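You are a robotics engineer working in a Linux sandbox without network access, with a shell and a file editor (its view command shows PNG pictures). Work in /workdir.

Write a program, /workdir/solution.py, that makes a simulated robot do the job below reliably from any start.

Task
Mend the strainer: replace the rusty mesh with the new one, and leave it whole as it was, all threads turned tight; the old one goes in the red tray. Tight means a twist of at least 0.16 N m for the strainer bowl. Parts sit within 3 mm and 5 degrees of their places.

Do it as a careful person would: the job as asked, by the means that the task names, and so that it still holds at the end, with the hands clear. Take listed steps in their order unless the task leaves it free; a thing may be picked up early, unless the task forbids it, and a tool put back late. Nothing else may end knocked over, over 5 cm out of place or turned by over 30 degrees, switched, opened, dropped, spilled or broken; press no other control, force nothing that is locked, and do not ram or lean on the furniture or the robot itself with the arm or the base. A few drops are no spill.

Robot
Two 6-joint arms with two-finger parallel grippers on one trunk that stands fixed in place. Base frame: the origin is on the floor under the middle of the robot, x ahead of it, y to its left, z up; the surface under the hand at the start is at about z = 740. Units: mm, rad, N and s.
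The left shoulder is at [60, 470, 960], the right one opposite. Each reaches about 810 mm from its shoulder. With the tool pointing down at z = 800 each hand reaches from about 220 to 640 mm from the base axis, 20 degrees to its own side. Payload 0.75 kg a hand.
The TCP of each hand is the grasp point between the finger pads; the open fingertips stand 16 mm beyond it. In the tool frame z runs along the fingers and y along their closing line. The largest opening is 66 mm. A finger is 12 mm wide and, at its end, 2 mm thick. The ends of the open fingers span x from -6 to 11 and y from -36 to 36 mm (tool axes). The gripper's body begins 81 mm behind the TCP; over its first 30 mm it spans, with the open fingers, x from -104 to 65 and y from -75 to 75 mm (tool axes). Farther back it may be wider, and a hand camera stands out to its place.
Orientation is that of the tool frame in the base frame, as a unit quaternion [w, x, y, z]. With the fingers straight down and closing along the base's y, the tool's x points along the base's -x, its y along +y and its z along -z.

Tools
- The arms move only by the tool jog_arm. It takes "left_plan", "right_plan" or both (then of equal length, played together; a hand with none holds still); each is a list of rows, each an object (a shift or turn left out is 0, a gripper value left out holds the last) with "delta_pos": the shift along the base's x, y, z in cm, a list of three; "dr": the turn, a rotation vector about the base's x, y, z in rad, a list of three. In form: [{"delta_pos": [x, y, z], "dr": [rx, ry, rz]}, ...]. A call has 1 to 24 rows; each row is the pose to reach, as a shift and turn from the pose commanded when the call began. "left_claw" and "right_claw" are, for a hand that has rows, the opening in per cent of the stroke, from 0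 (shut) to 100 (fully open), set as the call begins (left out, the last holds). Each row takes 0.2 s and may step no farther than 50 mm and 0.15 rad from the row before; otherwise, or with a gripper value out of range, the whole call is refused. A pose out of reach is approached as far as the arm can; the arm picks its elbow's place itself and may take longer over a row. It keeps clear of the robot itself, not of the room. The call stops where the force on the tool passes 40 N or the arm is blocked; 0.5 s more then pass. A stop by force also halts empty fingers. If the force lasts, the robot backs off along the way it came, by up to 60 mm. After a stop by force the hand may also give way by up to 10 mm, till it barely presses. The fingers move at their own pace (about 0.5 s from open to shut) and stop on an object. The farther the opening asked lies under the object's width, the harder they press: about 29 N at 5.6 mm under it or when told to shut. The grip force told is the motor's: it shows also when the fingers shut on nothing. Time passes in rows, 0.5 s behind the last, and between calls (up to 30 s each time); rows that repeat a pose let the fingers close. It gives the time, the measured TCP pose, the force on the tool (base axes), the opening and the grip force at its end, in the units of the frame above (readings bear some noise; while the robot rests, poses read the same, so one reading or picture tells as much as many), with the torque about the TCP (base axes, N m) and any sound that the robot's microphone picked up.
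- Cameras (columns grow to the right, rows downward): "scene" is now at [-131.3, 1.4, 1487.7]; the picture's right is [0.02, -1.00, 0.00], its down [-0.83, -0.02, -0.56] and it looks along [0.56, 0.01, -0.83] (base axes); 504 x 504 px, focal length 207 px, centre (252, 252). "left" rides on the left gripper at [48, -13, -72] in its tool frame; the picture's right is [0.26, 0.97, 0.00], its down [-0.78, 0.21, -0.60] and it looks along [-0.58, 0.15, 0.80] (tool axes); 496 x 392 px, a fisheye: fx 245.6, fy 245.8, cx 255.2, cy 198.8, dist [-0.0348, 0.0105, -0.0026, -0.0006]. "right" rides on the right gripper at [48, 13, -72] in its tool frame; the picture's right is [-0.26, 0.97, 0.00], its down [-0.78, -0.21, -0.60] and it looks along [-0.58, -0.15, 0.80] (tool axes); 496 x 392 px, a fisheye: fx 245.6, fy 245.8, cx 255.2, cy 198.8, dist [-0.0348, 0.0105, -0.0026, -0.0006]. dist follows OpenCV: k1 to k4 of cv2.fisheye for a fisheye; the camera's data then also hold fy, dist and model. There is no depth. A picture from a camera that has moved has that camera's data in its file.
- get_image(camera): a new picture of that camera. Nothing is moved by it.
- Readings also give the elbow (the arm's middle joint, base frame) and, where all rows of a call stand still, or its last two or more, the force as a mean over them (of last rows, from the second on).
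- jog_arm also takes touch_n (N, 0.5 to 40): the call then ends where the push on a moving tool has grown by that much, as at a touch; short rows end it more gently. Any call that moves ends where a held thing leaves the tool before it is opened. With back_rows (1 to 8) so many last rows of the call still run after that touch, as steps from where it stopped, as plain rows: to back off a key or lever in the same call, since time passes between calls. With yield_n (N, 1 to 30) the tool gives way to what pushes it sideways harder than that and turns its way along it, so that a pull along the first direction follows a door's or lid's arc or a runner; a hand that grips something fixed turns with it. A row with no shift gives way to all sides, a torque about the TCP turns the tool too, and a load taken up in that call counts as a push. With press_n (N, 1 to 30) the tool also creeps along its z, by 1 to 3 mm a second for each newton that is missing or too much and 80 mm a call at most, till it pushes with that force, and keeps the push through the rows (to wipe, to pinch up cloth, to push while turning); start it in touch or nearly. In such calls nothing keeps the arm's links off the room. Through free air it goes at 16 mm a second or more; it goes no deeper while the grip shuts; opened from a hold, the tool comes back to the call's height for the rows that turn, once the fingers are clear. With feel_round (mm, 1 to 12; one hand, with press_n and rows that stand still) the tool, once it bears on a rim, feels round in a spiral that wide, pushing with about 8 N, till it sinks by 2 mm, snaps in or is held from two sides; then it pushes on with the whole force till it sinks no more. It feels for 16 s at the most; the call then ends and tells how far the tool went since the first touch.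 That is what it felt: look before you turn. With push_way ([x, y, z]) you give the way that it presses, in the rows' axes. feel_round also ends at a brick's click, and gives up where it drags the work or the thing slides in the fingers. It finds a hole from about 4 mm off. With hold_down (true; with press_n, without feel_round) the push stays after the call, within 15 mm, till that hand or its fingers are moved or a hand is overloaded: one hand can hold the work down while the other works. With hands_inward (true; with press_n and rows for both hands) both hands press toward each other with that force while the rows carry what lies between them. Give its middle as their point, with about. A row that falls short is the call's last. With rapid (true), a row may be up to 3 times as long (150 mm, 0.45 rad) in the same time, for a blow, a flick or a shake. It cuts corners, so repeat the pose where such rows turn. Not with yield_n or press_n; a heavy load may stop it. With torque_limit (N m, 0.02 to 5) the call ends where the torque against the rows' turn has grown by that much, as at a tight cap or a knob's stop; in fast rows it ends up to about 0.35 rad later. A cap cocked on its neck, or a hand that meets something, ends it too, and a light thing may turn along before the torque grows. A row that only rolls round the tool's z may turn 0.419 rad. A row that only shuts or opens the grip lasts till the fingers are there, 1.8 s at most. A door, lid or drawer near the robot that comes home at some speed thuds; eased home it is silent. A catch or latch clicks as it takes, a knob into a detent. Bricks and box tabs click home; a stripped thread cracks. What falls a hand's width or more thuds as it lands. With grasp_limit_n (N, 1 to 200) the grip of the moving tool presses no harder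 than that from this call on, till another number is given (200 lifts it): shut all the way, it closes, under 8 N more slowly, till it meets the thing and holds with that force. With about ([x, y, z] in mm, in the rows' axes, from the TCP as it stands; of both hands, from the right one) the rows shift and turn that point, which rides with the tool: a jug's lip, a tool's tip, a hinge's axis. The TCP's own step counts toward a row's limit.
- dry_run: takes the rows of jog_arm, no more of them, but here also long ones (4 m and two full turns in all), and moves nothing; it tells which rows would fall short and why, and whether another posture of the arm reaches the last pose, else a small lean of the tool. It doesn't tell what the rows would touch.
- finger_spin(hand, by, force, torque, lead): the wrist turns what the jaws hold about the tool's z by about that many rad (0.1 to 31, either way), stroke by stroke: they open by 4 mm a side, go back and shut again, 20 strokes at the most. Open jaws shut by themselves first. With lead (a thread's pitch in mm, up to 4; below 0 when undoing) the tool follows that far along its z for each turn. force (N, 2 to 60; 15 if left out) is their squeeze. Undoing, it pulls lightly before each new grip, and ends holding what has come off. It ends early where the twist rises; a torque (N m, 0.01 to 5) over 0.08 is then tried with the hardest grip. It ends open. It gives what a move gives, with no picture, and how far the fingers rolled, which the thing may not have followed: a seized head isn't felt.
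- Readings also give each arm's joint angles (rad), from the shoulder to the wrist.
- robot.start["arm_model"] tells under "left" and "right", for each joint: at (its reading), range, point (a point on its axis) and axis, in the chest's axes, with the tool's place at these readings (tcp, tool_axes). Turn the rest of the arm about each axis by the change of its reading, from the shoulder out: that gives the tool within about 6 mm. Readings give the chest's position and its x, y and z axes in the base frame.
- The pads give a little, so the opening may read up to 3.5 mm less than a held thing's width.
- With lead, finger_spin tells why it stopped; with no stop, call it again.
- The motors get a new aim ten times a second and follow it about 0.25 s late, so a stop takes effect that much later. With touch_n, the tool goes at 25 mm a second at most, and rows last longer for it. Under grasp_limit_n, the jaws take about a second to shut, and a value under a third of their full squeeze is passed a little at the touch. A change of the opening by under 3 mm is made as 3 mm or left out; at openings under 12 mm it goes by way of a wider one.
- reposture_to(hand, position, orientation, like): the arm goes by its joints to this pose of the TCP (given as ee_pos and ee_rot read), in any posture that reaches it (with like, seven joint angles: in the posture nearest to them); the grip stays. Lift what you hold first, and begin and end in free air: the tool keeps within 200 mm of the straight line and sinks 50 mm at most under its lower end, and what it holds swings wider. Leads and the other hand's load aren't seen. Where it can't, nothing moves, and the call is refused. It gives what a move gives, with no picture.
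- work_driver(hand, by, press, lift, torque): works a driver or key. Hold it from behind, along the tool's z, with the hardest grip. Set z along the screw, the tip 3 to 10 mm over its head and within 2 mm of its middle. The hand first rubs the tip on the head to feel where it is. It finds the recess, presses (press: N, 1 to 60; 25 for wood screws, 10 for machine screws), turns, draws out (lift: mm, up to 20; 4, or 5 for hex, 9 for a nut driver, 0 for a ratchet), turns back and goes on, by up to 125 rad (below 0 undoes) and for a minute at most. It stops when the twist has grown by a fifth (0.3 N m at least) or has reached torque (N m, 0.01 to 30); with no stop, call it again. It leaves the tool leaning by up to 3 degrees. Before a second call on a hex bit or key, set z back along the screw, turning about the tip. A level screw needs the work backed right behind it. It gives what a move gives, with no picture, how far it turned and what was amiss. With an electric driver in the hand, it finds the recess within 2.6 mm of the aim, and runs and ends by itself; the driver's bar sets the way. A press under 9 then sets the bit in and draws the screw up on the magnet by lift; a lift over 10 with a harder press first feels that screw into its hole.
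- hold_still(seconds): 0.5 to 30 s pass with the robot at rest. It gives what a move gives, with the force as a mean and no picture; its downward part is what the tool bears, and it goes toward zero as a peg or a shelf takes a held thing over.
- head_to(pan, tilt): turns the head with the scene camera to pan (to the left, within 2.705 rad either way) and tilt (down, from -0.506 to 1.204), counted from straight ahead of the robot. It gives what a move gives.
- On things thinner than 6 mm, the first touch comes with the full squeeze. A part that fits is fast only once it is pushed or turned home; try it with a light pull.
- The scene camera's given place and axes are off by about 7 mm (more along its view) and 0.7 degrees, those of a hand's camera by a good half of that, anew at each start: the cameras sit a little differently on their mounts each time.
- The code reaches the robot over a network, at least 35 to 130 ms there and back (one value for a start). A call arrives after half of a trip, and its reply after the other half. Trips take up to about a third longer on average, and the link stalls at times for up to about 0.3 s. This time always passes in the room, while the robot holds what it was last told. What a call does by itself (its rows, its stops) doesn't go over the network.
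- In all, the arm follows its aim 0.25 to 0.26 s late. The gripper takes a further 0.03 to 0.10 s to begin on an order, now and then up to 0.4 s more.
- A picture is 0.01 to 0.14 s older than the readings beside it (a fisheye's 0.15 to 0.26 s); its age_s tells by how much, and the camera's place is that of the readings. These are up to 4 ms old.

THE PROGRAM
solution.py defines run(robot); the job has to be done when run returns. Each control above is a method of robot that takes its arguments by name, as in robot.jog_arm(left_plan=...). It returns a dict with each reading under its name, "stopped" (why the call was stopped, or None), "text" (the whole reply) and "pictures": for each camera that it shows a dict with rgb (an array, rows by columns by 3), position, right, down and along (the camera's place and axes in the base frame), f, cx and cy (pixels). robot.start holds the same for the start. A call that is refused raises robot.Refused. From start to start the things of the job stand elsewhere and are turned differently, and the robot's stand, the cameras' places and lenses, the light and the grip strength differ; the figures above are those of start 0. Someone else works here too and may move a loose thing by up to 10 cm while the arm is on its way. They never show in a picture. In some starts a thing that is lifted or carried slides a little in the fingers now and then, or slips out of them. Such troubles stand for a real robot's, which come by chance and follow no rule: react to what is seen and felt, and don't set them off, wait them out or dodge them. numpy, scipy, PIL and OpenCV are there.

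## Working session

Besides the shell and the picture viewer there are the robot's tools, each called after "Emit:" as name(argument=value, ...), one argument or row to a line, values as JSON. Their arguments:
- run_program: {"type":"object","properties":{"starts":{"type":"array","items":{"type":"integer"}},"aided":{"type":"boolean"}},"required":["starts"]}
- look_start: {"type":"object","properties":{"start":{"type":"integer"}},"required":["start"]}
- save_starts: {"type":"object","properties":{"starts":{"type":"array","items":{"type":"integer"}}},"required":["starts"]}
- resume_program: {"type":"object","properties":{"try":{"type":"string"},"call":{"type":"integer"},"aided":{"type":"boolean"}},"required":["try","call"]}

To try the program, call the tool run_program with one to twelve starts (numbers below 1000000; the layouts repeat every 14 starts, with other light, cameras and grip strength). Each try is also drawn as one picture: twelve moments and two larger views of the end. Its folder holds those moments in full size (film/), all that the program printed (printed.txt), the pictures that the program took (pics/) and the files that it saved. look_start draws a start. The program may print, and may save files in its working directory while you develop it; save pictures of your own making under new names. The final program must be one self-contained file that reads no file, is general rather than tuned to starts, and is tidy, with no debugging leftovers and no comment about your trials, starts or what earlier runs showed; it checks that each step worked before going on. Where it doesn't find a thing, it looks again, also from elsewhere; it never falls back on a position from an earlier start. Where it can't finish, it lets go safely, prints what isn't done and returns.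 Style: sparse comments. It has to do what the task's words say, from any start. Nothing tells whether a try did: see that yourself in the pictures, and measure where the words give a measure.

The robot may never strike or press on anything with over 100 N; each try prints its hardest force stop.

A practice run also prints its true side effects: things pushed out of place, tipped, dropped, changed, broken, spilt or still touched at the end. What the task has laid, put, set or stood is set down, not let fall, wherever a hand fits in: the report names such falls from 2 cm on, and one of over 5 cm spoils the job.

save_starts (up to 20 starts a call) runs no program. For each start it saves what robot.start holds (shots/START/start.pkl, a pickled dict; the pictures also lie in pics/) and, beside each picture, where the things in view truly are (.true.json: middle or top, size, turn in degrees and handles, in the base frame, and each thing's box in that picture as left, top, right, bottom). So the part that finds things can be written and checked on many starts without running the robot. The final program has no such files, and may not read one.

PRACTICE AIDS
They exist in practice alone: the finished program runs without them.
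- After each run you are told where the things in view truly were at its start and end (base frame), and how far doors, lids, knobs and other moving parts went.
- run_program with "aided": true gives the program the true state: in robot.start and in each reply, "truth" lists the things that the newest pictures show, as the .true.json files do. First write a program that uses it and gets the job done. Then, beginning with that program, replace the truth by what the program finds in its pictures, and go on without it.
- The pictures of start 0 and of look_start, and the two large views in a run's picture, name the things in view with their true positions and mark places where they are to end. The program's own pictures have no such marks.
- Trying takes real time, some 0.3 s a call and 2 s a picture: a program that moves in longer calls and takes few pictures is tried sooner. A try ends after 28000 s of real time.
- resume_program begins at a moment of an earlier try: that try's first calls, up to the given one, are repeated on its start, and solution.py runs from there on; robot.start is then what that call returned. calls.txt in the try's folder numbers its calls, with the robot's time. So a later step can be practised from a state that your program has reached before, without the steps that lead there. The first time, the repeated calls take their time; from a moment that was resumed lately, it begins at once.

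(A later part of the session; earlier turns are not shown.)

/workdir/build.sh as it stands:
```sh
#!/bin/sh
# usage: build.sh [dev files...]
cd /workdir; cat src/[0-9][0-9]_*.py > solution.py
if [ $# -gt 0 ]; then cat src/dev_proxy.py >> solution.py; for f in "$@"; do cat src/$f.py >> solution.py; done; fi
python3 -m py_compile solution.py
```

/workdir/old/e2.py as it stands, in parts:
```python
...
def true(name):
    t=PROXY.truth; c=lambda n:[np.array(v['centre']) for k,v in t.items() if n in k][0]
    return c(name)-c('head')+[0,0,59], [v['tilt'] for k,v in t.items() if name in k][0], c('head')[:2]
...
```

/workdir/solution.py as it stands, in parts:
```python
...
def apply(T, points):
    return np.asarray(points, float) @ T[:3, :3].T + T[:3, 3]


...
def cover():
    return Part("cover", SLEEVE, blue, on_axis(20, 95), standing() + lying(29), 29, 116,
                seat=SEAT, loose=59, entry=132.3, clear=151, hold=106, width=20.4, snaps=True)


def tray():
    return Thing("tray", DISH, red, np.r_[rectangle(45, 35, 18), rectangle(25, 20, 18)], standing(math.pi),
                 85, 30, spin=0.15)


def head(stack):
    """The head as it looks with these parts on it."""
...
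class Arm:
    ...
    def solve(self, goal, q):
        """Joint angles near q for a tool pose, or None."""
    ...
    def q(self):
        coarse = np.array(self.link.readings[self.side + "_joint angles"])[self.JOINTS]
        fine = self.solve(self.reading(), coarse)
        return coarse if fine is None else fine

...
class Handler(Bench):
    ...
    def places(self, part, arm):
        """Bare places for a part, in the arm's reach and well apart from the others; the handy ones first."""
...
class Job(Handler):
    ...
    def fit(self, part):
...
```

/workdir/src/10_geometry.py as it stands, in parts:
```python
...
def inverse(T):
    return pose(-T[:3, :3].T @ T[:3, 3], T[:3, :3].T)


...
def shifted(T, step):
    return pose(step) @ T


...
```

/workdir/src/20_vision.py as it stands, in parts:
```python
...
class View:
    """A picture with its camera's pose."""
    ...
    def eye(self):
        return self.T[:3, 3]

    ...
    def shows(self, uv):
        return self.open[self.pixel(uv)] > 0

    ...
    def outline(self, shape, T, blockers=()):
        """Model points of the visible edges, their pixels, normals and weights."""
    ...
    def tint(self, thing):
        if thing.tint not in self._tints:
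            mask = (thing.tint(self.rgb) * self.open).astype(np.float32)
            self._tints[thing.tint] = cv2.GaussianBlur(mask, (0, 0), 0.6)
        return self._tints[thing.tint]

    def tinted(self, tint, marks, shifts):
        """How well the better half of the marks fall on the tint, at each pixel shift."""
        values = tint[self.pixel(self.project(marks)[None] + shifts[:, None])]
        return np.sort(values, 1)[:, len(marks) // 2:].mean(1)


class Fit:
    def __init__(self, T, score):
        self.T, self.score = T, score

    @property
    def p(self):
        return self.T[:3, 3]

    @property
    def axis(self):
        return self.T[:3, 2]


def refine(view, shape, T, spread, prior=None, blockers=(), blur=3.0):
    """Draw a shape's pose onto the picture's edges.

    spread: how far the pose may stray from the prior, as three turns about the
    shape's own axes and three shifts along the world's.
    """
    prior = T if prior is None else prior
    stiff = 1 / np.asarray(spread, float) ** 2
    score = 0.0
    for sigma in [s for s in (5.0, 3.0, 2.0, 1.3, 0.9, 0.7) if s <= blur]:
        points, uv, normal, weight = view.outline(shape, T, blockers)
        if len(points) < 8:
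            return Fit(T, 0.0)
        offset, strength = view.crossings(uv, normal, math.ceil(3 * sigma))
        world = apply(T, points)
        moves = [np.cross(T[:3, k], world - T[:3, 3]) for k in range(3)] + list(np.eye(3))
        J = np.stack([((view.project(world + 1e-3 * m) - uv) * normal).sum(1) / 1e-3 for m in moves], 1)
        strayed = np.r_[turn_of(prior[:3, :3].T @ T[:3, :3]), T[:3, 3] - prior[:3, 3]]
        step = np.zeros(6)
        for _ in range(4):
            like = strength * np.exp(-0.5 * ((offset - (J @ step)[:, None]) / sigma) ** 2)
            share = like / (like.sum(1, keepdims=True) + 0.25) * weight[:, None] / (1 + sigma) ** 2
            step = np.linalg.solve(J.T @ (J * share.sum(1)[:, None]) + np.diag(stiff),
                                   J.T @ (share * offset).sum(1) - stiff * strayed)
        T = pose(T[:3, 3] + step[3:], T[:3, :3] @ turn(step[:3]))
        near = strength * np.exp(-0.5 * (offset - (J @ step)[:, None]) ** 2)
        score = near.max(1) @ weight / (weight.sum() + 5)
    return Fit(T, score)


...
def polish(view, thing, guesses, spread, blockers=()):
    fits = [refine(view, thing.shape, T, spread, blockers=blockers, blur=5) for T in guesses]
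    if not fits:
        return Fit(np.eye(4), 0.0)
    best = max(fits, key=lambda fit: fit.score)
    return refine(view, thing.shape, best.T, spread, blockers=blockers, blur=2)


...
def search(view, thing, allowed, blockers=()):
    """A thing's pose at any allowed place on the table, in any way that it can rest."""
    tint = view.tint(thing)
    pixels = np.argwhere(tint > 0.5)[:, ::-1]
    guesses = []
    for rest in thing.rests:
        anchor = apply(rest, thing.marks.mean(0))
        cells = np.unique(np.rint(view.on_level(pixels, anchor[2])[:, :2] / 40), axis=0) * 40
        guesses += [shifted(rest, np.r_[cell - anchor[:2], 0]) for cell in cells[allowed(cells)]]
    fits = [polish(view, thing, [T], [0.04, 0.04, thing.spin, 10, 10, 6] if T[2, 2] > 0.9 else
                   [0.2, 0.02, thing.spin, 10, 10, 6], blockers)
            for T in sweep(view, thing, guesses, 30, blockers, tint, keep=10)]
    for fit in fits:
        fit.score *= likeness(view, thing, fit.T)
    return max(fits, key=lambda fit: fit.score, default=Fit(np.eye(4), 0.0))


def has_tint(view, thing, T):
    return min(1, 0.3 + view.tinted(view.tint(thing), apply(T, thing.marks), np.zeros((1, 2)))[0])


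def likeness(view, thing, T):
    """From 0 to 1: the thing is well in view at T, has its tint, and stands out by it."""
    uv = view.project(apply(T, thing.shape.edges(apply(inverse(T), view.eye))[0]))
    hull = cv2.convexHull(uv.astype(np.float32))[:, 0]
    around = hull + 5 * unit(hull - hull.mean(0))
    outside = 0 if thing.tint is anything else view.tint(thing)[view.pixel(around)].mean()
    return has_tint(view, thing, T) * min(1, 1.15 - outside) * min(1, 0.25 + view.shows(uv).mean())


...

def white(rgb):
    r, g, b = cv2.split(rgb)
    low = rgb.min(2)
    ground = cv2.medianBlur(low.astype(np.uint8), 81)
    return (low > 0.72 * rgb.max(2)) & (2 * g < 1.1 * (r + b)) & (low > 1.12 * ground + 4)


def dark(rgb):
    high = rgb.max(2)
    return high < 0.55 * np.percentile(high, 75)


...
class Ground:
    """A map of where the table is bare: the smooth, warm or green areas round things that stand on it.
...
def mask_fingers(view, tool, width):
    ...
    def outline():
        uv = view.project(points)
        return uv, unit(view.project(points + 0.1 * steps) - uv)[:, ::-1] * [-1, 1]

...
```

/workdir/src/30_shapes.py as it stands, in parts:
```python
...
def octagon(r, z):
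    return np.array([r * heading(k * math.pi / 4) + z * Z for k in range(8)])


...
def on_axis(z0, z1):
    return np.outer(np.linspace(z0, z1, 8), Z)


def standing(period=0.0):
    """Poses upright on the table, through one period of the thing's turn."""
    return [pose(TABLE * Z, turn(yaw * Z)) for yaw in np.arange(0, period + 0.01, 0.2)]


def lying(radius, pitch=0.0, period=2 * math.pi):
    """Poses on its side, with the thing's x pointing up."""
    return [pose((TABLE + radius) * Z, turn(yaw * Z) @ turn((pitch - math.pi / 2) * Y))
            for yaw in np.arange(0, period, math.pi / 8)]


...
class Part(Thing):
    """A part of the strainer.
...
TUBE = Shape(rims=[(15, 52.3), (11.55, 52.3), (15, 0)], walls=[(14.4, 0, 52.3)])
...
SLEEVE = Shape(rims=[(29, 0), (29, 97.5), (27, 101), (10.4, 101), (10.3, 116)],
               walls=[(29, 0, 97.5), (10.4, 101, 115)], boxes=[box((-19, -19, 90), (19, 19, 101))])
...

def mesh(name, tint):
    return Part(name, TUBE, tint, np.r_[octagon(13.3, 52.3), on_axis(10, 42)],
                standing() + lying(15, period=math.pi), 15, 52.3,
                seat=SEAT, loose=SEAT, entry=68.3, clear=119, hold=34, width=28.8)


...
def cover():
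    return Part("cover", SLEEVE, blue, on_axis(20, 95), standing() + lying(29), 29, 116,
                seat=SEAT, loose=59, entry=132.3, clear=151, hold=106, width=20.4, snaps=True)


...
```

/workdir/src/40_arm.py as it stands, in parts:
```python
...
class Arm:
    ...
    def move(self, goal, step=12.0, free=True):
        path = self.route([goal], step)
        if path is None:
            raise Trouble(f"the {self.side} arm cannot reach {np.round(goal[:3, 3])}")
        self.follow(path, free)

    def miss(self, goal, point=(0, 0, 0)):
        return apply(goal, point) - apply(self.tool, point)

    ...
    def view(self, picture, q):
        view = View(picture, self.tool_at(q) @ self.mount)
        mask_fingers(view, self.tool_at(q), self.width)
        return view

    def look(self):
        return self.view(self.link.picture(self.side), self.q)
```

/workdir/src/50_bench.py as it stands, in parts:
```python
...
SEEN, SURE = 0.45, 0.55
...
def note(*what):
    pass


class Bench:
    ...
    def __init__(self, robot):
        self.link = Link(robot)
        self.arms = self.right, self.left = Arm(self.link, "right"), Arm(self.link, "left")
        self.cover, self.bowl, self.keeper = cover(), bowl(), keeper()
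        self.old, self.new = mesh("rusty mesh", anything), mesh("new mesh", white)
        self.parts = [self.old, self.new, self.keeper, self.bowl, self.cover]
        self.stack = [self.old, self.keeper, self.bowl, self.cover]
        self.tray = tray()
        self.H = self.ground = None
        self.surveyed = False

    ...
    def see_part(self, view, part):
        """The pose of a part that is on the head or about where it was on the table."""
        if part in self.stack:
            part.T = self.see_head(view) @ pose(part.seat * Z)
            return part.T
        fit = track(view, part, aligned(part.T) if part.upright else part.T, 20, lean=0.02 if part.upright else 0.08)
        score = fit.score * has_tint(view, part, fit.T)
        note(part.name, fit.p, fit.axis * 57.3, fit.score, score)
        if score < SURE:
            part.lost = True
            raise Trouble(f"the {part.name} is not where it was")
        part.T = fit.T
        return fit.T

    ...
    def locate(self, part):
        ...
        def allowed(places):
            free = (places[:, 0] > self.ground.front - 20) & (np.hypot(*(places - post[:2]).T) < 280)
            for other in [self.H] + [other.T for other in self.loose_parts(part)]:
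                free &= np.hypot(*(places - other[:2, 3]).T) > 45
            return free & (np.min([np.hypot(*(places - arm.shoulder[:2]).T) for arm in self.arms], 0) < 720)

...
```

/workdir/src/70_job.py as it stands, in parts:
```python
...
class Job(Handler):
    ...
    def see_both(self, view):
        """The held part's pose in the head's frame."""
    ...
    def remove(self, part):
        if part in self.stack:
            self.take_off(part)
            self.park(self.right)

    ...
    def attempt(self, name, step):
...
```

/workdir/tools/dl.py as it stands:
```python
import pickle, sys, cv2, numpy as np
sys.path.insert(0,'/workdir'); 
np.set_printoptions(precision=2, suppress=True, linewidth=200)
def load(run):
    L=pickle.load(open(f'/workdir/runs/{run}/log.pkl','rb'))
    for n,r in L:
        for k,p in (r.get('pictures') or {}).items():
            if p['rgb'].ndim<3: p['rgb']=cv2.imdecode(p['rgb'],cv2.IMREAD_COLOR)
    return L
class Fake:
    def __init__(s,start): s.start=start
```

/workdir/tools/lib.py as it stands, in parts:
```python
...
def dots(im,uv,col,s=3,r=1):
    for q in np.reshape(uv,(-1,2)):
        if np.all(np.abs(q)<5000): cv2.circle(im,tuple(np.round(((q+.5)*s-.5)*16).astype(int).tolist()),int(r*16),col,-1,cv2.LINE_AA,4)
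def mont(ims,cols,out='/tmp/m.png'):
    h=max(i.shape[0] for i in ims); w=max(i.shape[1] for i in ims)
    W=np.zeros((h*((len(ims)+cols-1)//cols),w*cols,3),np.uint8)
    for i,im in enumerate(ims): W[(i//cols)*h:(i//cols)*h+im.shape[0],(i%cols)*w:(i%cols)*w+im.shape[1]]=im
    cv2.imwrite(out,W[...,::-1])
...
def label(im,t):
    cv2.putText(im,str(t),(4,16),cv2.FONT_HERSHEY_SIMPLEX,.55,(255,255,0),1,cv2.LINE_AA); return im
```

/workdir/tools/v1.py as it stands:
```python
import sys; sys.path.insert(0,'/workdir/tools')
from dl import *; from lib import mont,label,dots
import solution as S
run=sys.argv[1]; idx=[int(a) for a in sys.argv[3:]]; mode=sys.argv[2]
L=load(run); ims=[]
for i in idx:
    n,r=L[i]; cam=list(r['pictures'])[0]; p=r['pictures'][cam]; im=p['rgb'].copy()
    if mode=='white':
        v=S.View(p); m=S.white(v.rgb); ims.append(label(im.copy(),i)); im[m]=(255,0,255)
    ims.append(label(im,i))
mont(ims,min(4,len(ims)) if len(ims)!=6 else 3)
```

View /tmp/m.png

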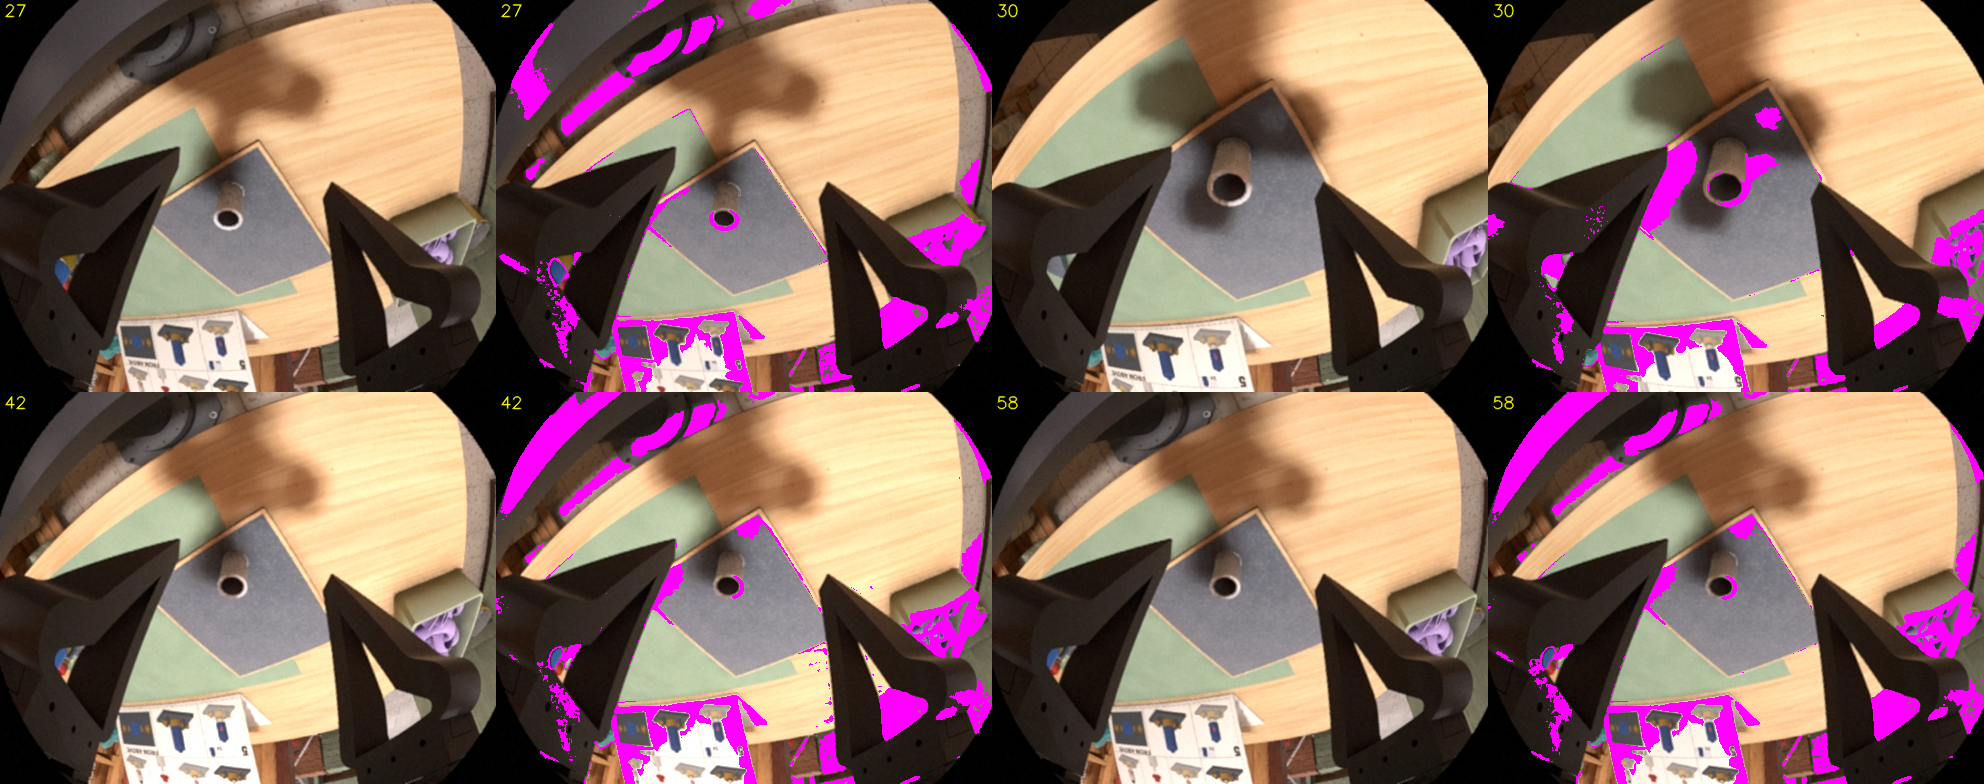

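```bash
cd /workdir && python3 - <<'E'
p='src/20_vision.py'; s=open(p).read()
s=s.replace('''class Fit:
    def __init__(self, T, score):
        self.T, self.score = T, score
''','''class Fit:
    """score: the share of the outline that lies on edges; weakest: that share in the worst direction."""

    def __init__(self, T, score, weakest=0.0):
        self.T, self.score, self.weakest = T, score, weakest
''')
s=s.replace('''    score = 0.0
    for sigma in [s''','''    for sigma in [s''')
s=s.replace('''        near = strength * np.exp(-0.5 * (offset - (J @ step)[:, None]) ** 2)
        score = near.max(1) @ weight / (weight.sum() + 5)
    return Fit(T, score)
''','''    support = weight * (strength * np.exp(-0.5 * (offset - (J @ step)[:, None]) ** 2)).max(1)
    shares = np.linalg.solve((normal.T * weight) @ normal + 2.5 * np.eye(2), (normal.T * support) @ normal)
    return Fit(T, support.sum() / (weight.sum() + 5), np.linalg.eigvals(shares).real.min())
''')
s=s.replace("        fit.score *= likeness(view, thing, fit.T)","        fit.score = fit.weakest * likeness(view, thing, fit.T)")
a=s.index("def white(rgb)"); b=s.index("def dark(rgb)")
s=s[:a]+s[b:]
open(p,'w').write(s)
p='src/30_shapes.py'; s=open(p).read()
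s=s.replace("def mesh(name, tint):\n    return Part(name, TUBE, tint, np.r_[octagon(13.3, 52.3), on_axis(10, 42)],\n                standing() + lying(15, period=math.pi), 15, 52.3,","def mesh(name):\n    return Part(name, TUBE, anything, on_axis(10, 52), standing() + lying(15, period=math.pi), 15, 52.3,")
open(p,'w').write(s)
p='src/50_bench.py'; s=open(p).read()
s=s.replace('mesh("rusty mesh", anything), mesh("new mesh", white)','mesh("rusty mesh"), mesh("new mesh")')
open(p,'w').write(s)
E
./build.sh none
cat > tools/v2.py <<'E'
import sys,time; sys.path.insert(0,'/workdir/tools')
from dl import *; from lib import mont,label,dots
import solution as S
def view_of(r):
    cam=list(r['pictures'])[0]; p=r['pictures'][cam]; a=r['_arm']
    v=S.View(p,a['tool']@a['mount']); S.mask_fingers(v,a['tool'],a['width']); return v,p,a
if __name__=='__main__':
    L=load(sys.argv[1]); ims=[]
    for i in map(int,sys.argv[2:]):
        v,p,a=view_of(L[i][1]); th=S.mesh('m'); post=a['tool'][:3,3]
        t=time.time()
        for ex in (0,1):
            f=S.search(v,th,lambda q:(q[:,0]>200)&(np.hypot(*(q-post[:2]).T)<280)&(np.hypot(*(q-[382,210]).T)>ex*90))
            print(i,ex,f.p,f.axis,'%.2f'%f.score,'%.1fs'%(time.time()-t))
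            im=p['rgb'].copy(); dots(im,v.outline(th.shape,f.T)[1],(255,0,0),1); ims.append(label(im,i))
    mont(ims,4)
E
python3 tools/v2.py 021_start5 27 30 42 45 58 61
```

```text
27 0 [384.8 206.  744.9] [0. 0. 1.] 0.73 2.6s
27 1 [286.3 206.2 754.5] [-1. -0.  0.] 0.25 4.7s
30 0 [382.  210.5 749.6] [ 0. -0.  1.] 0.78 2.8s
30 1 [606.8 215.7 751. ] [-0. -1.  0.] 0.31 5.4s
42 0 [382.5 208.3 747.5] [0. 0. 1.] 0.73 2.6s
42 1 [220.5 148.8 750.6] [-0. -1.  0.] 0.36 4.8s
45 0 [391.1 204.8 741.2] [ 0. -0.  1.] 0.73 2.1s
45 1 [214.1 323.  754.8] [-0. -1. -0.] 0.37 3.9s
58 0 [382.6 209.  748.1] [0. 0. 1.] 0.74 2.7s
58 1 [219.4 148.6 746.2] [-0. -1.  0.] 0.36 5.0s
61 0 [385.7 210.2 747.8] [0. 0. 1.] 0.77 2.1s
61 1 [219.6 336.4 746. ] [ 0. -1. -0.] 0.52 3.9s
```

```bash
cd /workdir && python3 - <<'E'
p='src/20_vision.py'; s=open(p).read()
s=s.replace("        fit.score = fit.weakest * likeness(view, thing, fit.T)","        fit.score = fit.weakest * likeness(view, thing, fit.T) * allowed(apply(fit.T, [thing.height / 2 * Z])[:, :2])[0]")
open(p,'w').write(s)
p='src/50_bench.py'; s=open(p).read()
s=s.replace("(places[:, 0] > self.ground.front - 20)","(places[:, 0] > self.ground.front)")
open(p,'w').write(s)
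E
./build.sh none
cat > tools/v3.py <<'E'
import sys,time,glob,json; sys.path.insert(0,'/workdir/tools')
from dl import *
import solution as S
for d in sorted(glob.glob('/workdir/shots/*'),key=lambda d:int(d.split('/')[-1])):
    st=pickle.load(open(d+'/start.pkl','rb')); v=S.View(st['pictures']['scene'])
    T={t['name']:t for t in json.load(open(glob.glob(d+'/pics/*scene.true.json')[0]))['things']} if 0 else None
    fits=[S.search(v,th,lambda p:(np.abs(p[:,0]-420)<280)&(np.abs(p[:,1])<600)) for th in (S.head([S.cover()]),S.tray())]
    g=S.Ground(v,[(fits[0].p,104),(fits[1].p,85)])
    print(d.split('/')[-1],*['%s %.2f'%(f.p.round(),f.score) for f in fits],g.front)
E
python3 tools/v3.py
```

```text
0 [ 437. -107.  735.] 0.78 [ 413. -332.  738.] 0.75 275.0
1 [ 513. -155.  742.] 0.86 [ 412. -398.  736.] 0.76 290.0
2 [ 378. -103.  740.] 0.84 [ 365. -336.  741.] 0.76 225.0
3 [395. -30. 732.] 0.80 [ 349. -356.  737.] 0.74 235.0
4 [371. -91. 738.] 0.85 [ 249. -322.  738.] 0.75 210.0
5 [ 364. -156.  738.] 0.78 [ 402. -371.  742.] 0.72 235.0
6 [440. -99. 738.] 0.80 [ 306. -311.  738.] 0.67 230.0
7 [496. -71. 736.] 0.86 [ 381. -365.  742.] 0.76 235.0
8 [369. -46. 739.] 0.78 [ 373. -300.  743.] 0.70 225.0
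9 [430. -47. 732.] 0.83 [ 433. -388.  741.] 0.73 265.0
10 [367. -21. 735.] 0.81 [ 403. -371.  740.] 0.75 225.0
11 [393. -60. 739.] 0.83 [ 292. -340.  739.] 0.67 225.0
12 [300. -22. 737.] 0.84 [ 306. -352.  742.] 0.76 225.0
13 [ 509. -125.  734.] 0.85 [ 475. -412.  738.] 0.76 285.0
14 [ 451. -100.  735.] 0.75 [ 431. -338.  742.] 0.74 290.0
15 [ 486. -148.  738.] 0.78 [ 402. -393.  739.] 0.74 270.0
16 [ 404. -100.  735.] 0.83 [ 391. -343.  739.] 0.74 250.0
17 [403.  -5. 735.] 0.83 [ 359. -334.  739.] 0.76 240.0
21 [512. -56. 735.] 0.84 [ 395. -348.  743.] 0.77 250.0
31 [384. -10. 736.] 0.82 [ 339. -339.  740.] 0.76 215.0
45 [379.   8. 730.] 0.82 [ 330. -314.  739.] 0.76 220.0
1003 [453. -48. 738.] 0.82 [ 456. -390.  742.] 0.72 290.0
1004 [381. -23. 740.] 0.82 [ 426. -373.  737.] 0.76 245.0
1005 [401. -69. 739.] 0.82 [ 299. -347.  739.] 0.74 240.0
1006 [305. -32. 731.] 0.75 [ 307. -357.  739.] 0.76 225.0
1007 [ 499. -136.  739.] 0.84 [ 467. -426.  739.] 0.75 280.0
1008 [440. -96. 739.] 0.77 [ 421. -326.  738.] 0.74 280.0
1009 [ 494. -147.  738.] 0.85 [ 411. -395.  741.] 0.75 275.0
1010 [381. -99. 735.] 0.82 [ 364. -328.  737.] 0.72 225.0
1011 [392. -15. 739.] 0.82 [ 348. -347.  737.] 0.76 230.0
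```

Emit:
run_program(
  starts=[5],
  aided=true,
)

```text
start 5: the program ran to its end; ended at 312 s after 207 calls; force stops 0; side effects: none; picture: runs/022_start5/film.png
truly, at the start (base frame, mm): strainer head middle [359.0, -150.0, 799.0], turned -45.0 degrees; new mesh middle [373.0, 214.0, 774.0], turned 71.0 degrees; strainer cover middle [359.0, -150.0, 856.0], turned -45.0 degrees; scrap top [403.0, -370.0, 744.0], turned -100.0 degrees; red tray middle [403.0, -370.0, 755.0], turned -100.0 degrees; strainer board middle [462.0, 190.0, 744.0], turned -80.0 degrees
truly, at the end (base frame, mm): strainer head middle [359.0, -150.0, 799.0], turned -45.0 degrees; new mesh middle [405.0, 1.0, 766.0], turned 55.0 degrees; mesh keeper middle [359.0, -150.0, 859.0], turned -45.0 degrees; strainer bowl middle [359.0, -150.0, 845.0], turned -45.0 degrees; strainer cover middle [567.0, -287.0, 798.0], turned -72.0 degrees; rusty mesh middle [359.0, -150.0, 824.0], turned -45.0 degrees; scrap top [403.0, -370.0, 744.0], turned -100.0 degrees; red tray middle [403.0, -370.0, 755.0], turned -100.0 degrees; strainer board middle [462.0, 190.0, 744.0], turned -80.0 degrees; purple towel middle [611.0, 468.0, 768.0], its own corners [[577.0, 507.0, 775.0], [549.0, 437.0, 803.0], [700.0, 412.0, 786.0], [702.0, 532.0, 757.0]], 19% lying open; green linen box middle [610.0, 470.0, 775.0], turned -90.0 degrees
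 0. 0.] [0. 0. 1.] 0
[128 200s] search cover [ 500. -420.  740.] [ 669.4 -308.7  769.1] [0.7 0.7 0. ] 0.313
[132 206s] search cover [360. 230. 740.] [0. 0. 0.] [0. 0. 1.] 0
[135 209s] search cover [500. 230. 740.] [0. 0. 0.] [0. 0. 1.] 0
While taking off the cover: the cover is nowhere in sight.
[141 218s] head [ 365.8 -155.2  738.4] [-0.5 -0.1 57.3] 0.745 8
[141 218s] seated [-0.6 -0.2  2.2] 0.8
[144 222s] search cover [ 364.8 -156.3  930.1] [452.9 -79.  766. ] [ 0.7  0.7 -0. ] 0.496
[147 225s] search cover [ 360. -230.  740.] [459.7 -64.1 770.4] [0.7 0.7 0. ] 0.407
[150 229s] search cover [ 500. -230.  740.] [352.6  44.6 764.4] [ 0.1 -1.  -0. ] 0.418
[154 236s] search cover [360.  60. 740.] [ 403.4 -135.   769.6] [-0.1 -1.  -0. ] 0.247
[157 239s] search cover [500.  60. 740.] [ 741.4 -163.2  747.6] [-0.  0.  1.] 0
[161 246s] search cover [ 360. -420.  740.] [0. 0. 0.] [0. 0. 1.] 0
[164 250s] search cover [ 500. -420.  740.] [ 671.5 -310.4  768.6] [0.7 0.8 0. ] 0.324
[168 255s] search cover [360. 230. 740.] [0. 0. 0.] [0. 0. 1.] 0
[171 259s] search cover [500. 230. 740.] [0. 0. 0.] [0. 0. 1.] 0
While taking off the cover: the cover is nowhere in sight.
[177 268s] head [ 365.9 -155.9  738.3] [-0.6  0.8 57.3] 0.732 8
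[177 268s] seated [-0.3 -1.1  2.2] 0.798
[180 272s] head [ 365.  -156.9  740.9] [ 0.1  0.  57.3] 0.794 8
[180 272s] align [-0.9 -3.6 -5.5] 1.25
[182 274s] head [ 364.5 -156.9  740.8] [ 0.2 -0.  57.3] 0.774 8
[182 274s] align [ 0.8 -0.2  1.7] 0.401
[184 276s] head [ 364.3 -157.3  741.3] [ 0.1  0.1 57.3] 0.724 8
[184 276s] align [0.4 1.2 0.6] 0.199
[186 278s] head [ 364.3 -157.2  741.2] [ 0.1  0.  57.3] 0.728 8
[186 278s] align [-0.3 -0.1  0.5] 0.371
[188 281s] gripped 20.2
[189 281s] held [ 29.6  -0.6 118. ] [-14.2   0.3 -55.5] 0.744
[189 281s] held [ 29.6  -0.6 118. ] [-14.2   0.3 -55.5] 0.746
[189 281s] head [ 364.3 -157.3  741.3] [ 0.1  0.1 57.3] 0.731 8
[189 281s] rel cover [ 0.6 -0.3 58.2] [-0.2  0.1]
[190 282s] pull 1 3.33
[191 284s] pull 2 7.28
[192 284s] held [ 31.3  -0.6 117.5] [-15.1   0.3 -55.3] 0.744
[192 284s] head [ 364.1 -157.1  741.4] [ 0.5 -0.2 57.3] 0.752 8
[192 284s] rel cover [ 2.4 -0.6 65.3] [-0.4  0.1]
[194 290s] park [ 570. -300.  740.] 0
[196 294s] held [ 31.4  -0.6 117.7] [-15.2   0.2 -55.2] 0.697
[198 298s] down 0 -0.414
[199 299s] down 3 1.68
[200 301s] down 6 3.4
[204 305s] cover [ 571.3 -298.4  737. ] [-0.1  0.1 57.3] 0.772 0.26
While taking off the cover: the cover is not where it was.
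NOT DONE taking off the cover
```

```bash
cd /workdir && sed -n 18,75p runs/022_start5/printed.txt
```

```text
[23 47s] ===== fetching the new mesh
[27 54s] search new mesh [360. 230. 740.] [384.  207.2 747.1] [0. 0. 1.] 0.74
[30 60s] search new mesh [384.1 207.8 773.3] [381.9 210.9 750.3] [ 0. -0.  1.] 0.843
[30 60s] bring 1 left 0.25
[33 68s] new mesh [382.1 211.6 751.5] [-0.2 -0.2 57.3] 0.824 0.824
[33 68s] align [  0.4  -1.7 -11.3] 0.325
[35 70s] new mesh [381.9 211.7 751.7] [-0.2 -0.1 57.3] 0.769 0.769
[35 70s] align [0.8 0.3 1.1] 0.434
[37 73s] gripped 28.4
[38 73s] held [11.9 -0.  47.9] [-14.4   0.  -55.5] 0.807
[39 76s] park [410.   0. 740.] 0
[41 80s] held [12.3  0.1 49.4] [-14.9  -0.  -55.3] 0.772
[43 84s] down 0 1.4
[44 85s] down 3 4.71
[48 90s] new mesh [412.9  -2.8 741.7] [ 0.1  0.1 57.3] 0.74 0.74
[48 90s] TRUE (strainer head (359.0 -150.0 799.0) -45 0)
[48 90s] ===== taking off the cover
[52 98s] head [ 365.9 -157.2  739.3] [-0.1  0.3 57.3] 0.782 8
[52 98s] align [  3.1  -2.8 -14.5] 0.33
[54 100s] head [ 365.2 -157.1  739.5] [-0.   0.1 57.3] 0.774 8
[54 100s] align [-1.1  0.4  1. ] 0.189
[56 103s] head [ 364.7 -157.4  740.2] [-0.1  0.1 57.3] 0.737 8
[56 103s] align [-0.9  0.2  0.9] 0.306
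[58 105s] gripped 20.2
[59 105s] held [ 29.6  -0.  117.5] [-14.    0.  -55.6] 0.711
[59 105s] held [ 29.6  -0.  117.4] [-14.    0.  -55.6] 0.708
[59 105s] head [ 364.3 -157.5  740.2] [ 0.   0.1 57.3] 0.714 8
[59 105s] rel cover [ 0.5 -0.1 58. ] [-0.2  0.1]
[60 107s] pull 1 0.0823
[61 108s] pull 2 0.136
[62 109s] pull 3 0.186
[63 110s] pull 4 0.444
[64 112s] !! {'heard': 'pop'}
[64 112s] pull 5 10.4
[65 112s] held [ 37.9  -1.  115.2] [-18.4   0.5 -54.2] 0.724
[65 112s] head [ 364.8 -157.2  740.6] [ 0.3  0.5 57.3] 0.731 8
[65 112s] rel cover [-0.8  0.1 67.8] [ 3.  -0.2]
[66 115s] !! {'stopped': 'stopped in row 10 (right hand): the held thing left the tool; the commanded pose is now the measured one'}
While taking off the cover: the right arm was stopped: stopped in row 10 (right hand): the held thing left the tool; the commanded pose is now the measured one.
[69 119s] head [ 365.9 -156.1  738.9] [-0.6  0.9 57.3] 0.761 8
[69 119s] seated [-0.1 -1.1  1.8] 0.806
[72 122s] search cover [ 364.8 -156.3  930.1] [425.8 -77.  765.2] [1.  0.1 0. ] 0.447
[75 125s] search cover [ 360. -230.  740.] [455.7 -67.3 772.1] [0.7 0.7 0. ] 0.383
[78 129s] search cover [ 500. -230.  740.] [365.7 -67.4 772.2] [-0.  1.  0.] 0.367
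[82 136s] search cover [360.  60. 740.] [ 403.2 -135.7  769.1] [-0. -1. -0.] 0.263
[85 140s] search cover [500.  60. 740.] [ 726.8 -152.7  745.2] [-0. -0.  1.] 0
[89 146s] search cover [ 360. -420.  740.] [0. 0. 0.] [0. 0. 1.] 0
[92 150s] search cover [ 500. -420.  740.] [ 672.8 -309.   768.4] [0.7 0.8 0. ] 0.312
[96 156s] search cover [360. 230. 740.] [0. 0. 0.] [0. 0. 1.] 0
[99 159s] search cover [500. 230. 740.] [0. 0. 0.] [0. 0. 1.] 0
While taking off the cover: the cover is nowhere in sight.
[105 168s] head [ 365.6 -156.   738.7] [-0.5  0.6 57.3] 0.72 8
[105 168s] seated [-0.3 -0.6  2. ] 0.801
[108 171s] search cover [ 364.8 -156.3  930.1] [ 459.6 -121.   777.4] [-0.1  1.   0. ] 0.444
[111 175s] search cover [ 360. -230.  740.] [461.3 -67.2 770.6] [0.7 0.7 0. ] 0.392
[114 179s] search cover [ 500. -230.  740.] [391.1   3.7 767.3] [-1.  -0.2 -0. ] 0.216
[118 186s] search cover [360.  60. 740.] [ 403.5 -135.1  769.8] [-0.1 -1.  -0. ] 0.251
[121 189s] search cover [500.  60. 740.] [ 727.7 -151.9  745. ] [-0. -0.  1.] 0
```

```bash
cd /workdir
sed -i "s/    if mode=='white':/    if mode!='-':/; s/m=S.white(v.rgb)/m=getattr(S,mode)(v.rgb)/" tools/v1.py; python3 tools/v1.py 022_start5 blue 65 69 72 204; python3 - <<'E'
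import sys; sys.path.insert(0,'/workdir/tools')
from dl import *
L=load('022_start5')
for i in range(64,68): print(i,L[i][1].get('text','')[:900]); print(L[i][1]['_call'] if i==66 else '')
E
```

```text
64 clock: 111.8
left_ee_pos: [351.3, 381.1, 1003.9]
left_ee_rot: [0.016, 0.158, 0.987, 0.015]
left_ft_force: [6.6, -2.7, -1.6]
left_mean force: [6.34, -2.55, -1.66]
left_moment: [-0.09, -0.26, 0.01]
left_grip_width: 49.3
left_finger_force: 0.0
left_joint angles: [0.318, -0.176, 0.0, 1.957, -0.035, 1.337, 0.007]
left_elbow: [66.0, 467.8, 1266.1]
right_ee_pos: [362.5, -149.2, 930.5]
right_ee_rot: [0.119, -0.403, 0.904, 0.077]
right_ft_force: [-2.2, -2.0, -10.1]
right_mean force: [-2.23, -1.87, -10.31]
right_moment: [-0.03, -0.15, 0.03]
right_grip_width: 20.2
right_finger_force: 31.1
right_joint angles: [0.789, 0.18, 0.0, 1.812, 0.075, 0.874, -0.089]
right_elbow: [139.0, -390.0, 1245.0]
right joints allow a turn about the tool's z of: [3.142, -2.967]
chest position: [-0.1, 0.1, 960.0]
chest axes: [[1.0, 0.0, 0.0001], [0.0, 1.0, 0.0001], [-0.0001, -0.0001, 1.0]]
head pan, tilt: [-0.002, 1.0]
he

65 taken

66 clock: 115.2
left_ee_pos: [351.3, 381.1, 1003.9]
left_ee_rot: [0.016, 0.158, 0.987, 0.015]
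left_ft_force: [1.0, -0.1, 0.1]
left_moment: [0.15, 0.2, -0.03]
left_grip_width: 49.3
left_finger_force: 0.1
left_joint angles: [0.318, -0.176, 0.0, 1.957, -0.035, 1.337, 0.007]
left_elbow: [66.0, 467.8, 1266.1]
right_ee_pos: [359.1, -150.5, 994.4]
right_ee_rot: [0.12, -0.406, 0.902, 0.082]
right_ft_force: [4.9, 5.3, 2.5]
right_moment: [-0.2, 0.19, 0.04]
right_grip_width: 0.0
right_finger_force: 23.8
right_joint angles: [0.787, 0.099, 0.0, 1.696, 0.075, 1.061, -0.087]
right_elbow: [122.8, -406.8, 1253.2]
right joints allow a turn about the tool's z of: [3.142, -2.967]
chest position: [0.0, 0.2, 960.0]
chest axes: [[1.0, 0.0, 0.0], [0.0, 1.0, 0.0], [0.0, 0.0, 1.0]]
head pan, tilt: [-0.002, 1.0]
stopped in row 10 (right hand): the held thing left the tool; the commanded pose is now the measured one
('jog_arm', {'right_plan': [{'delta_pos': [-0.328037102452987, -0.31748837219128917, -0.837020268405638], 'dr': [-0.02380691465252311, 0.021291362450491073, 0.004412591262463815]}, {'delta_pos': [-0.39404964651279784, -0.3525853230987138, -0.07499613875602336], 'dr': [-0.023520805445683798, 0.02157424569491061, 0.005500808054758742]}, {'delta_pos': [-0.46348526272678897, -0.38454414341176174, 0.6869179177158344], 'dr': [-0.02325254541875195, 0.021839326627407438, 0.006716392659945096]}, {'delta_pos': [-0.5303846147587195, -0.41899551330531326, 1.4487167137207166], 'dr': [-0.023000571950601494, 0.022088281153981246, 0.007873901412213146]}, {'delta_pos': [-0.5961893234597142, -0.45456908232198145, 2.210396474907623], 'dr': [-0.022765796938160984, 0.022320147659438017, 0.00901775907250397]}, {'delta_pos': [-0.6614230915040025, -0.49076485445018536, 2.971953636420403], 'dr': [-0.02254880481447043, 0.022534335852578014, 0.010163949483955933]}, {'delta_pos': [-0.7262708695667357, -0.5274035786266665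, 3.733384826501151], 'dr': [-0.022350041743728982, 0.022730405186100377, 0.011317957452314942]}, {'delta_pos': [-0.7907931178234093, -0.5644237785182412, 4.494686847790763], 'dr': [-0.02216988894380633, 0.02290798168936561, 0.012481414550669328]}, {'delta_pos': [-0.8550048609446208, -0.6018069802697283, 5.255856656376909], 'dr': [-0.022008692507116595, 0.02306672527488812, 0.01365455641629064]}, {'delta_pos': [-0.8952291383601846, -0.6248712761260634, 5.7503761672481915], 'dr': [-0.021912173739891665, 0.02316030141762758, 0.01442443955740602]}, {'delta_pos': [-0.9133683195174058, -0.6360558165430348, 5.955960407395219], 'dr': [-0.021876748647308875, 0.023196066758403393, 0.014742908493403782]}, {'delta_pos': [-0.91890428272784, -0.6395507135448213, 6.016891338620712], 'dr': [-0.02186677685911468, 0.023206315483268708, 0.014837115218195716]}, {'delta_pos': [-0.91890428272784, -0.6395507135448213, 6.016891338620712], 'dr': [-0.021866776859114718, 0.023206315483268736, 0.014837115218195711]}, {'delta_pos': [-0.91890428272784, -0.6395507135448213, 6.016891338620712], 'dr': [-0.021866776859114718, 0.023206315483268736, 0.014837115218195711]}]})
67 clock: 116.6
left_ee_pos: [351.3, 381.1, 1003.9]
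left_ee_rot: [0.016, 0.158, 0.987, 0.015]
left_ft_force: [0.3, -1.4, 0.1]
left_mean force: [1.13, -0.34, 0.68]
left_moment: [0.16, 0.21, 0.02]
left_grip_width: 49.3
left_finger_force: 0.0
left_joint angles: [0.318, -0.176, 0.0, 1.957, -0.035, 1.337, 0.007]
left_elbow: [66.0, 467.8, 1266.1]
right_ee_pos: [358.9, -150.7, 994.3]
right_ee_rot: [0.12, -0.407, 0.902, 0.082]
right_ft_force: [1.3, 2.4, 1.7]
right_mean force: [0.96, 1.0, 0.49]
right_moment: [-0.16, 0.2, 0.02]
right_grip_width: 65.6
right_finger_force: 0.0
right_joint angles: [0.787, 0.099, 0.0, 1.696, 0.075, 1.063, -0.087]
right_elbow: [122.8, -406.8, 1253.2]
right joints allow a turn about the tool's z of: [3.142, -2.967]
chest position: [0.0, 0.2, 960.0]
chest axes: [[1.0, 0.0, 0.0], [0.0, 1.0, 0.0], [0.0, 0.0, 1.0]]
head pan, tilt: [-0.002, 1.0]
```

View /tmp/m.png

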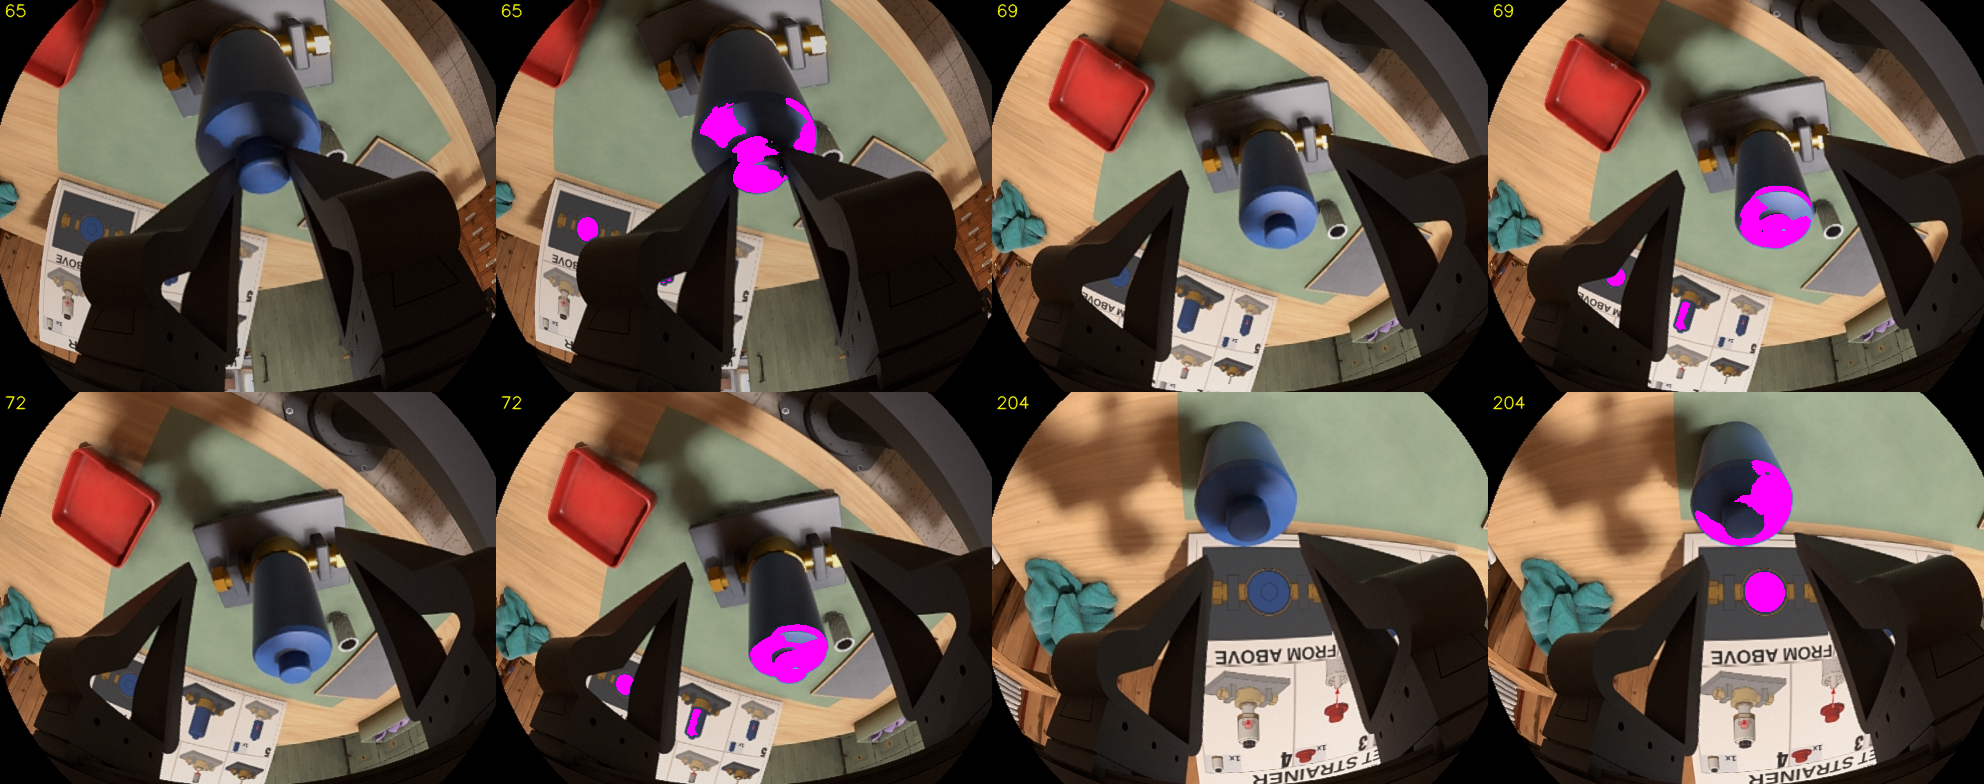

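```bash
cd /workdir && python3 - <<'E'
p='src/50_bench.py'; s=open(p).read()
s=s.replace("""        score = fit.score * has_tint(view, part, fit.T)
        note(part.name, fit.p, fit.axis * 57.3, fit.score, score)
        if score < SURE:""","""        note(part.name, fit.p, fit.axis * 57.3, fit.score, fit.weakest)
        if fit.weakest < SEEN:""")
open(p,'w').write(s)
p='src/70_job.py'; s=open(p).read()
s=s.replace("""fit.score)
        return fit.score * has_tint(view, part, fit.T) > SURE and""","""fit.score, fit.weakest)
        return fit.weakest > SURE and""")
open(p,'w').write(s)
p='src/30_shapes.py'; s=open(p).read()
s=s.replace('Part("cover", SLEEVE, blue, on_axis(20, 95),','Part("cover", SLEEVE, blue, np.r_[on_axis(20, 95), octagon(18, 101)],')
open(p,'w').write(s)
p='src/20_vision.py'; s=open(p).read()
a=s.index("def has_tint"); b=s.index("def likeness")
s=s[:a]+s[b:]
s=s.replace("    return has_tint(view, thing, T) * min(1, 1.15 - outside) * min(1, 0.25 + view.shows(uv).mean())","    inside = view.tinted(view.tint(thing), apply(T, thing.marks), np.zeros((1, 2)))[0]\n    return min(1, 0.3 + inside) * min(1, 1.15 - outside) * min(1, 0.25 + view.shows(uv).mean())")
open(p,'w').write(s)
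E
cat > src/x1.py <<'E'
RESUME=('022_start5',48)
def lift_clear(self, part):
    arm=self.right
    rel = inverse(self.H) @ arm.tool @ arm.grasp
    T0=arm.tool; d=self.H[:3, :3] @ ((part.entry+4) * Z - apply(rel, part.hold * Z) + part.hold * Z)
    for k in range(1,10):
        G=shifted(T0,d*k/9); arm.move(G,8,free=False); note('lag',arm.miss(G),arm.width,self.link.readings['right_ft_force']); self.see_both(arm.look())
    arm.move(shifted(arm.tool,30*Z),8,free=False)
Job.lift_clear=lift_clear
def body(job):
    job.attempt('cover',lambda: job.remove(job.cover))
E
./build.sh x1
```

```text
(no output)
```

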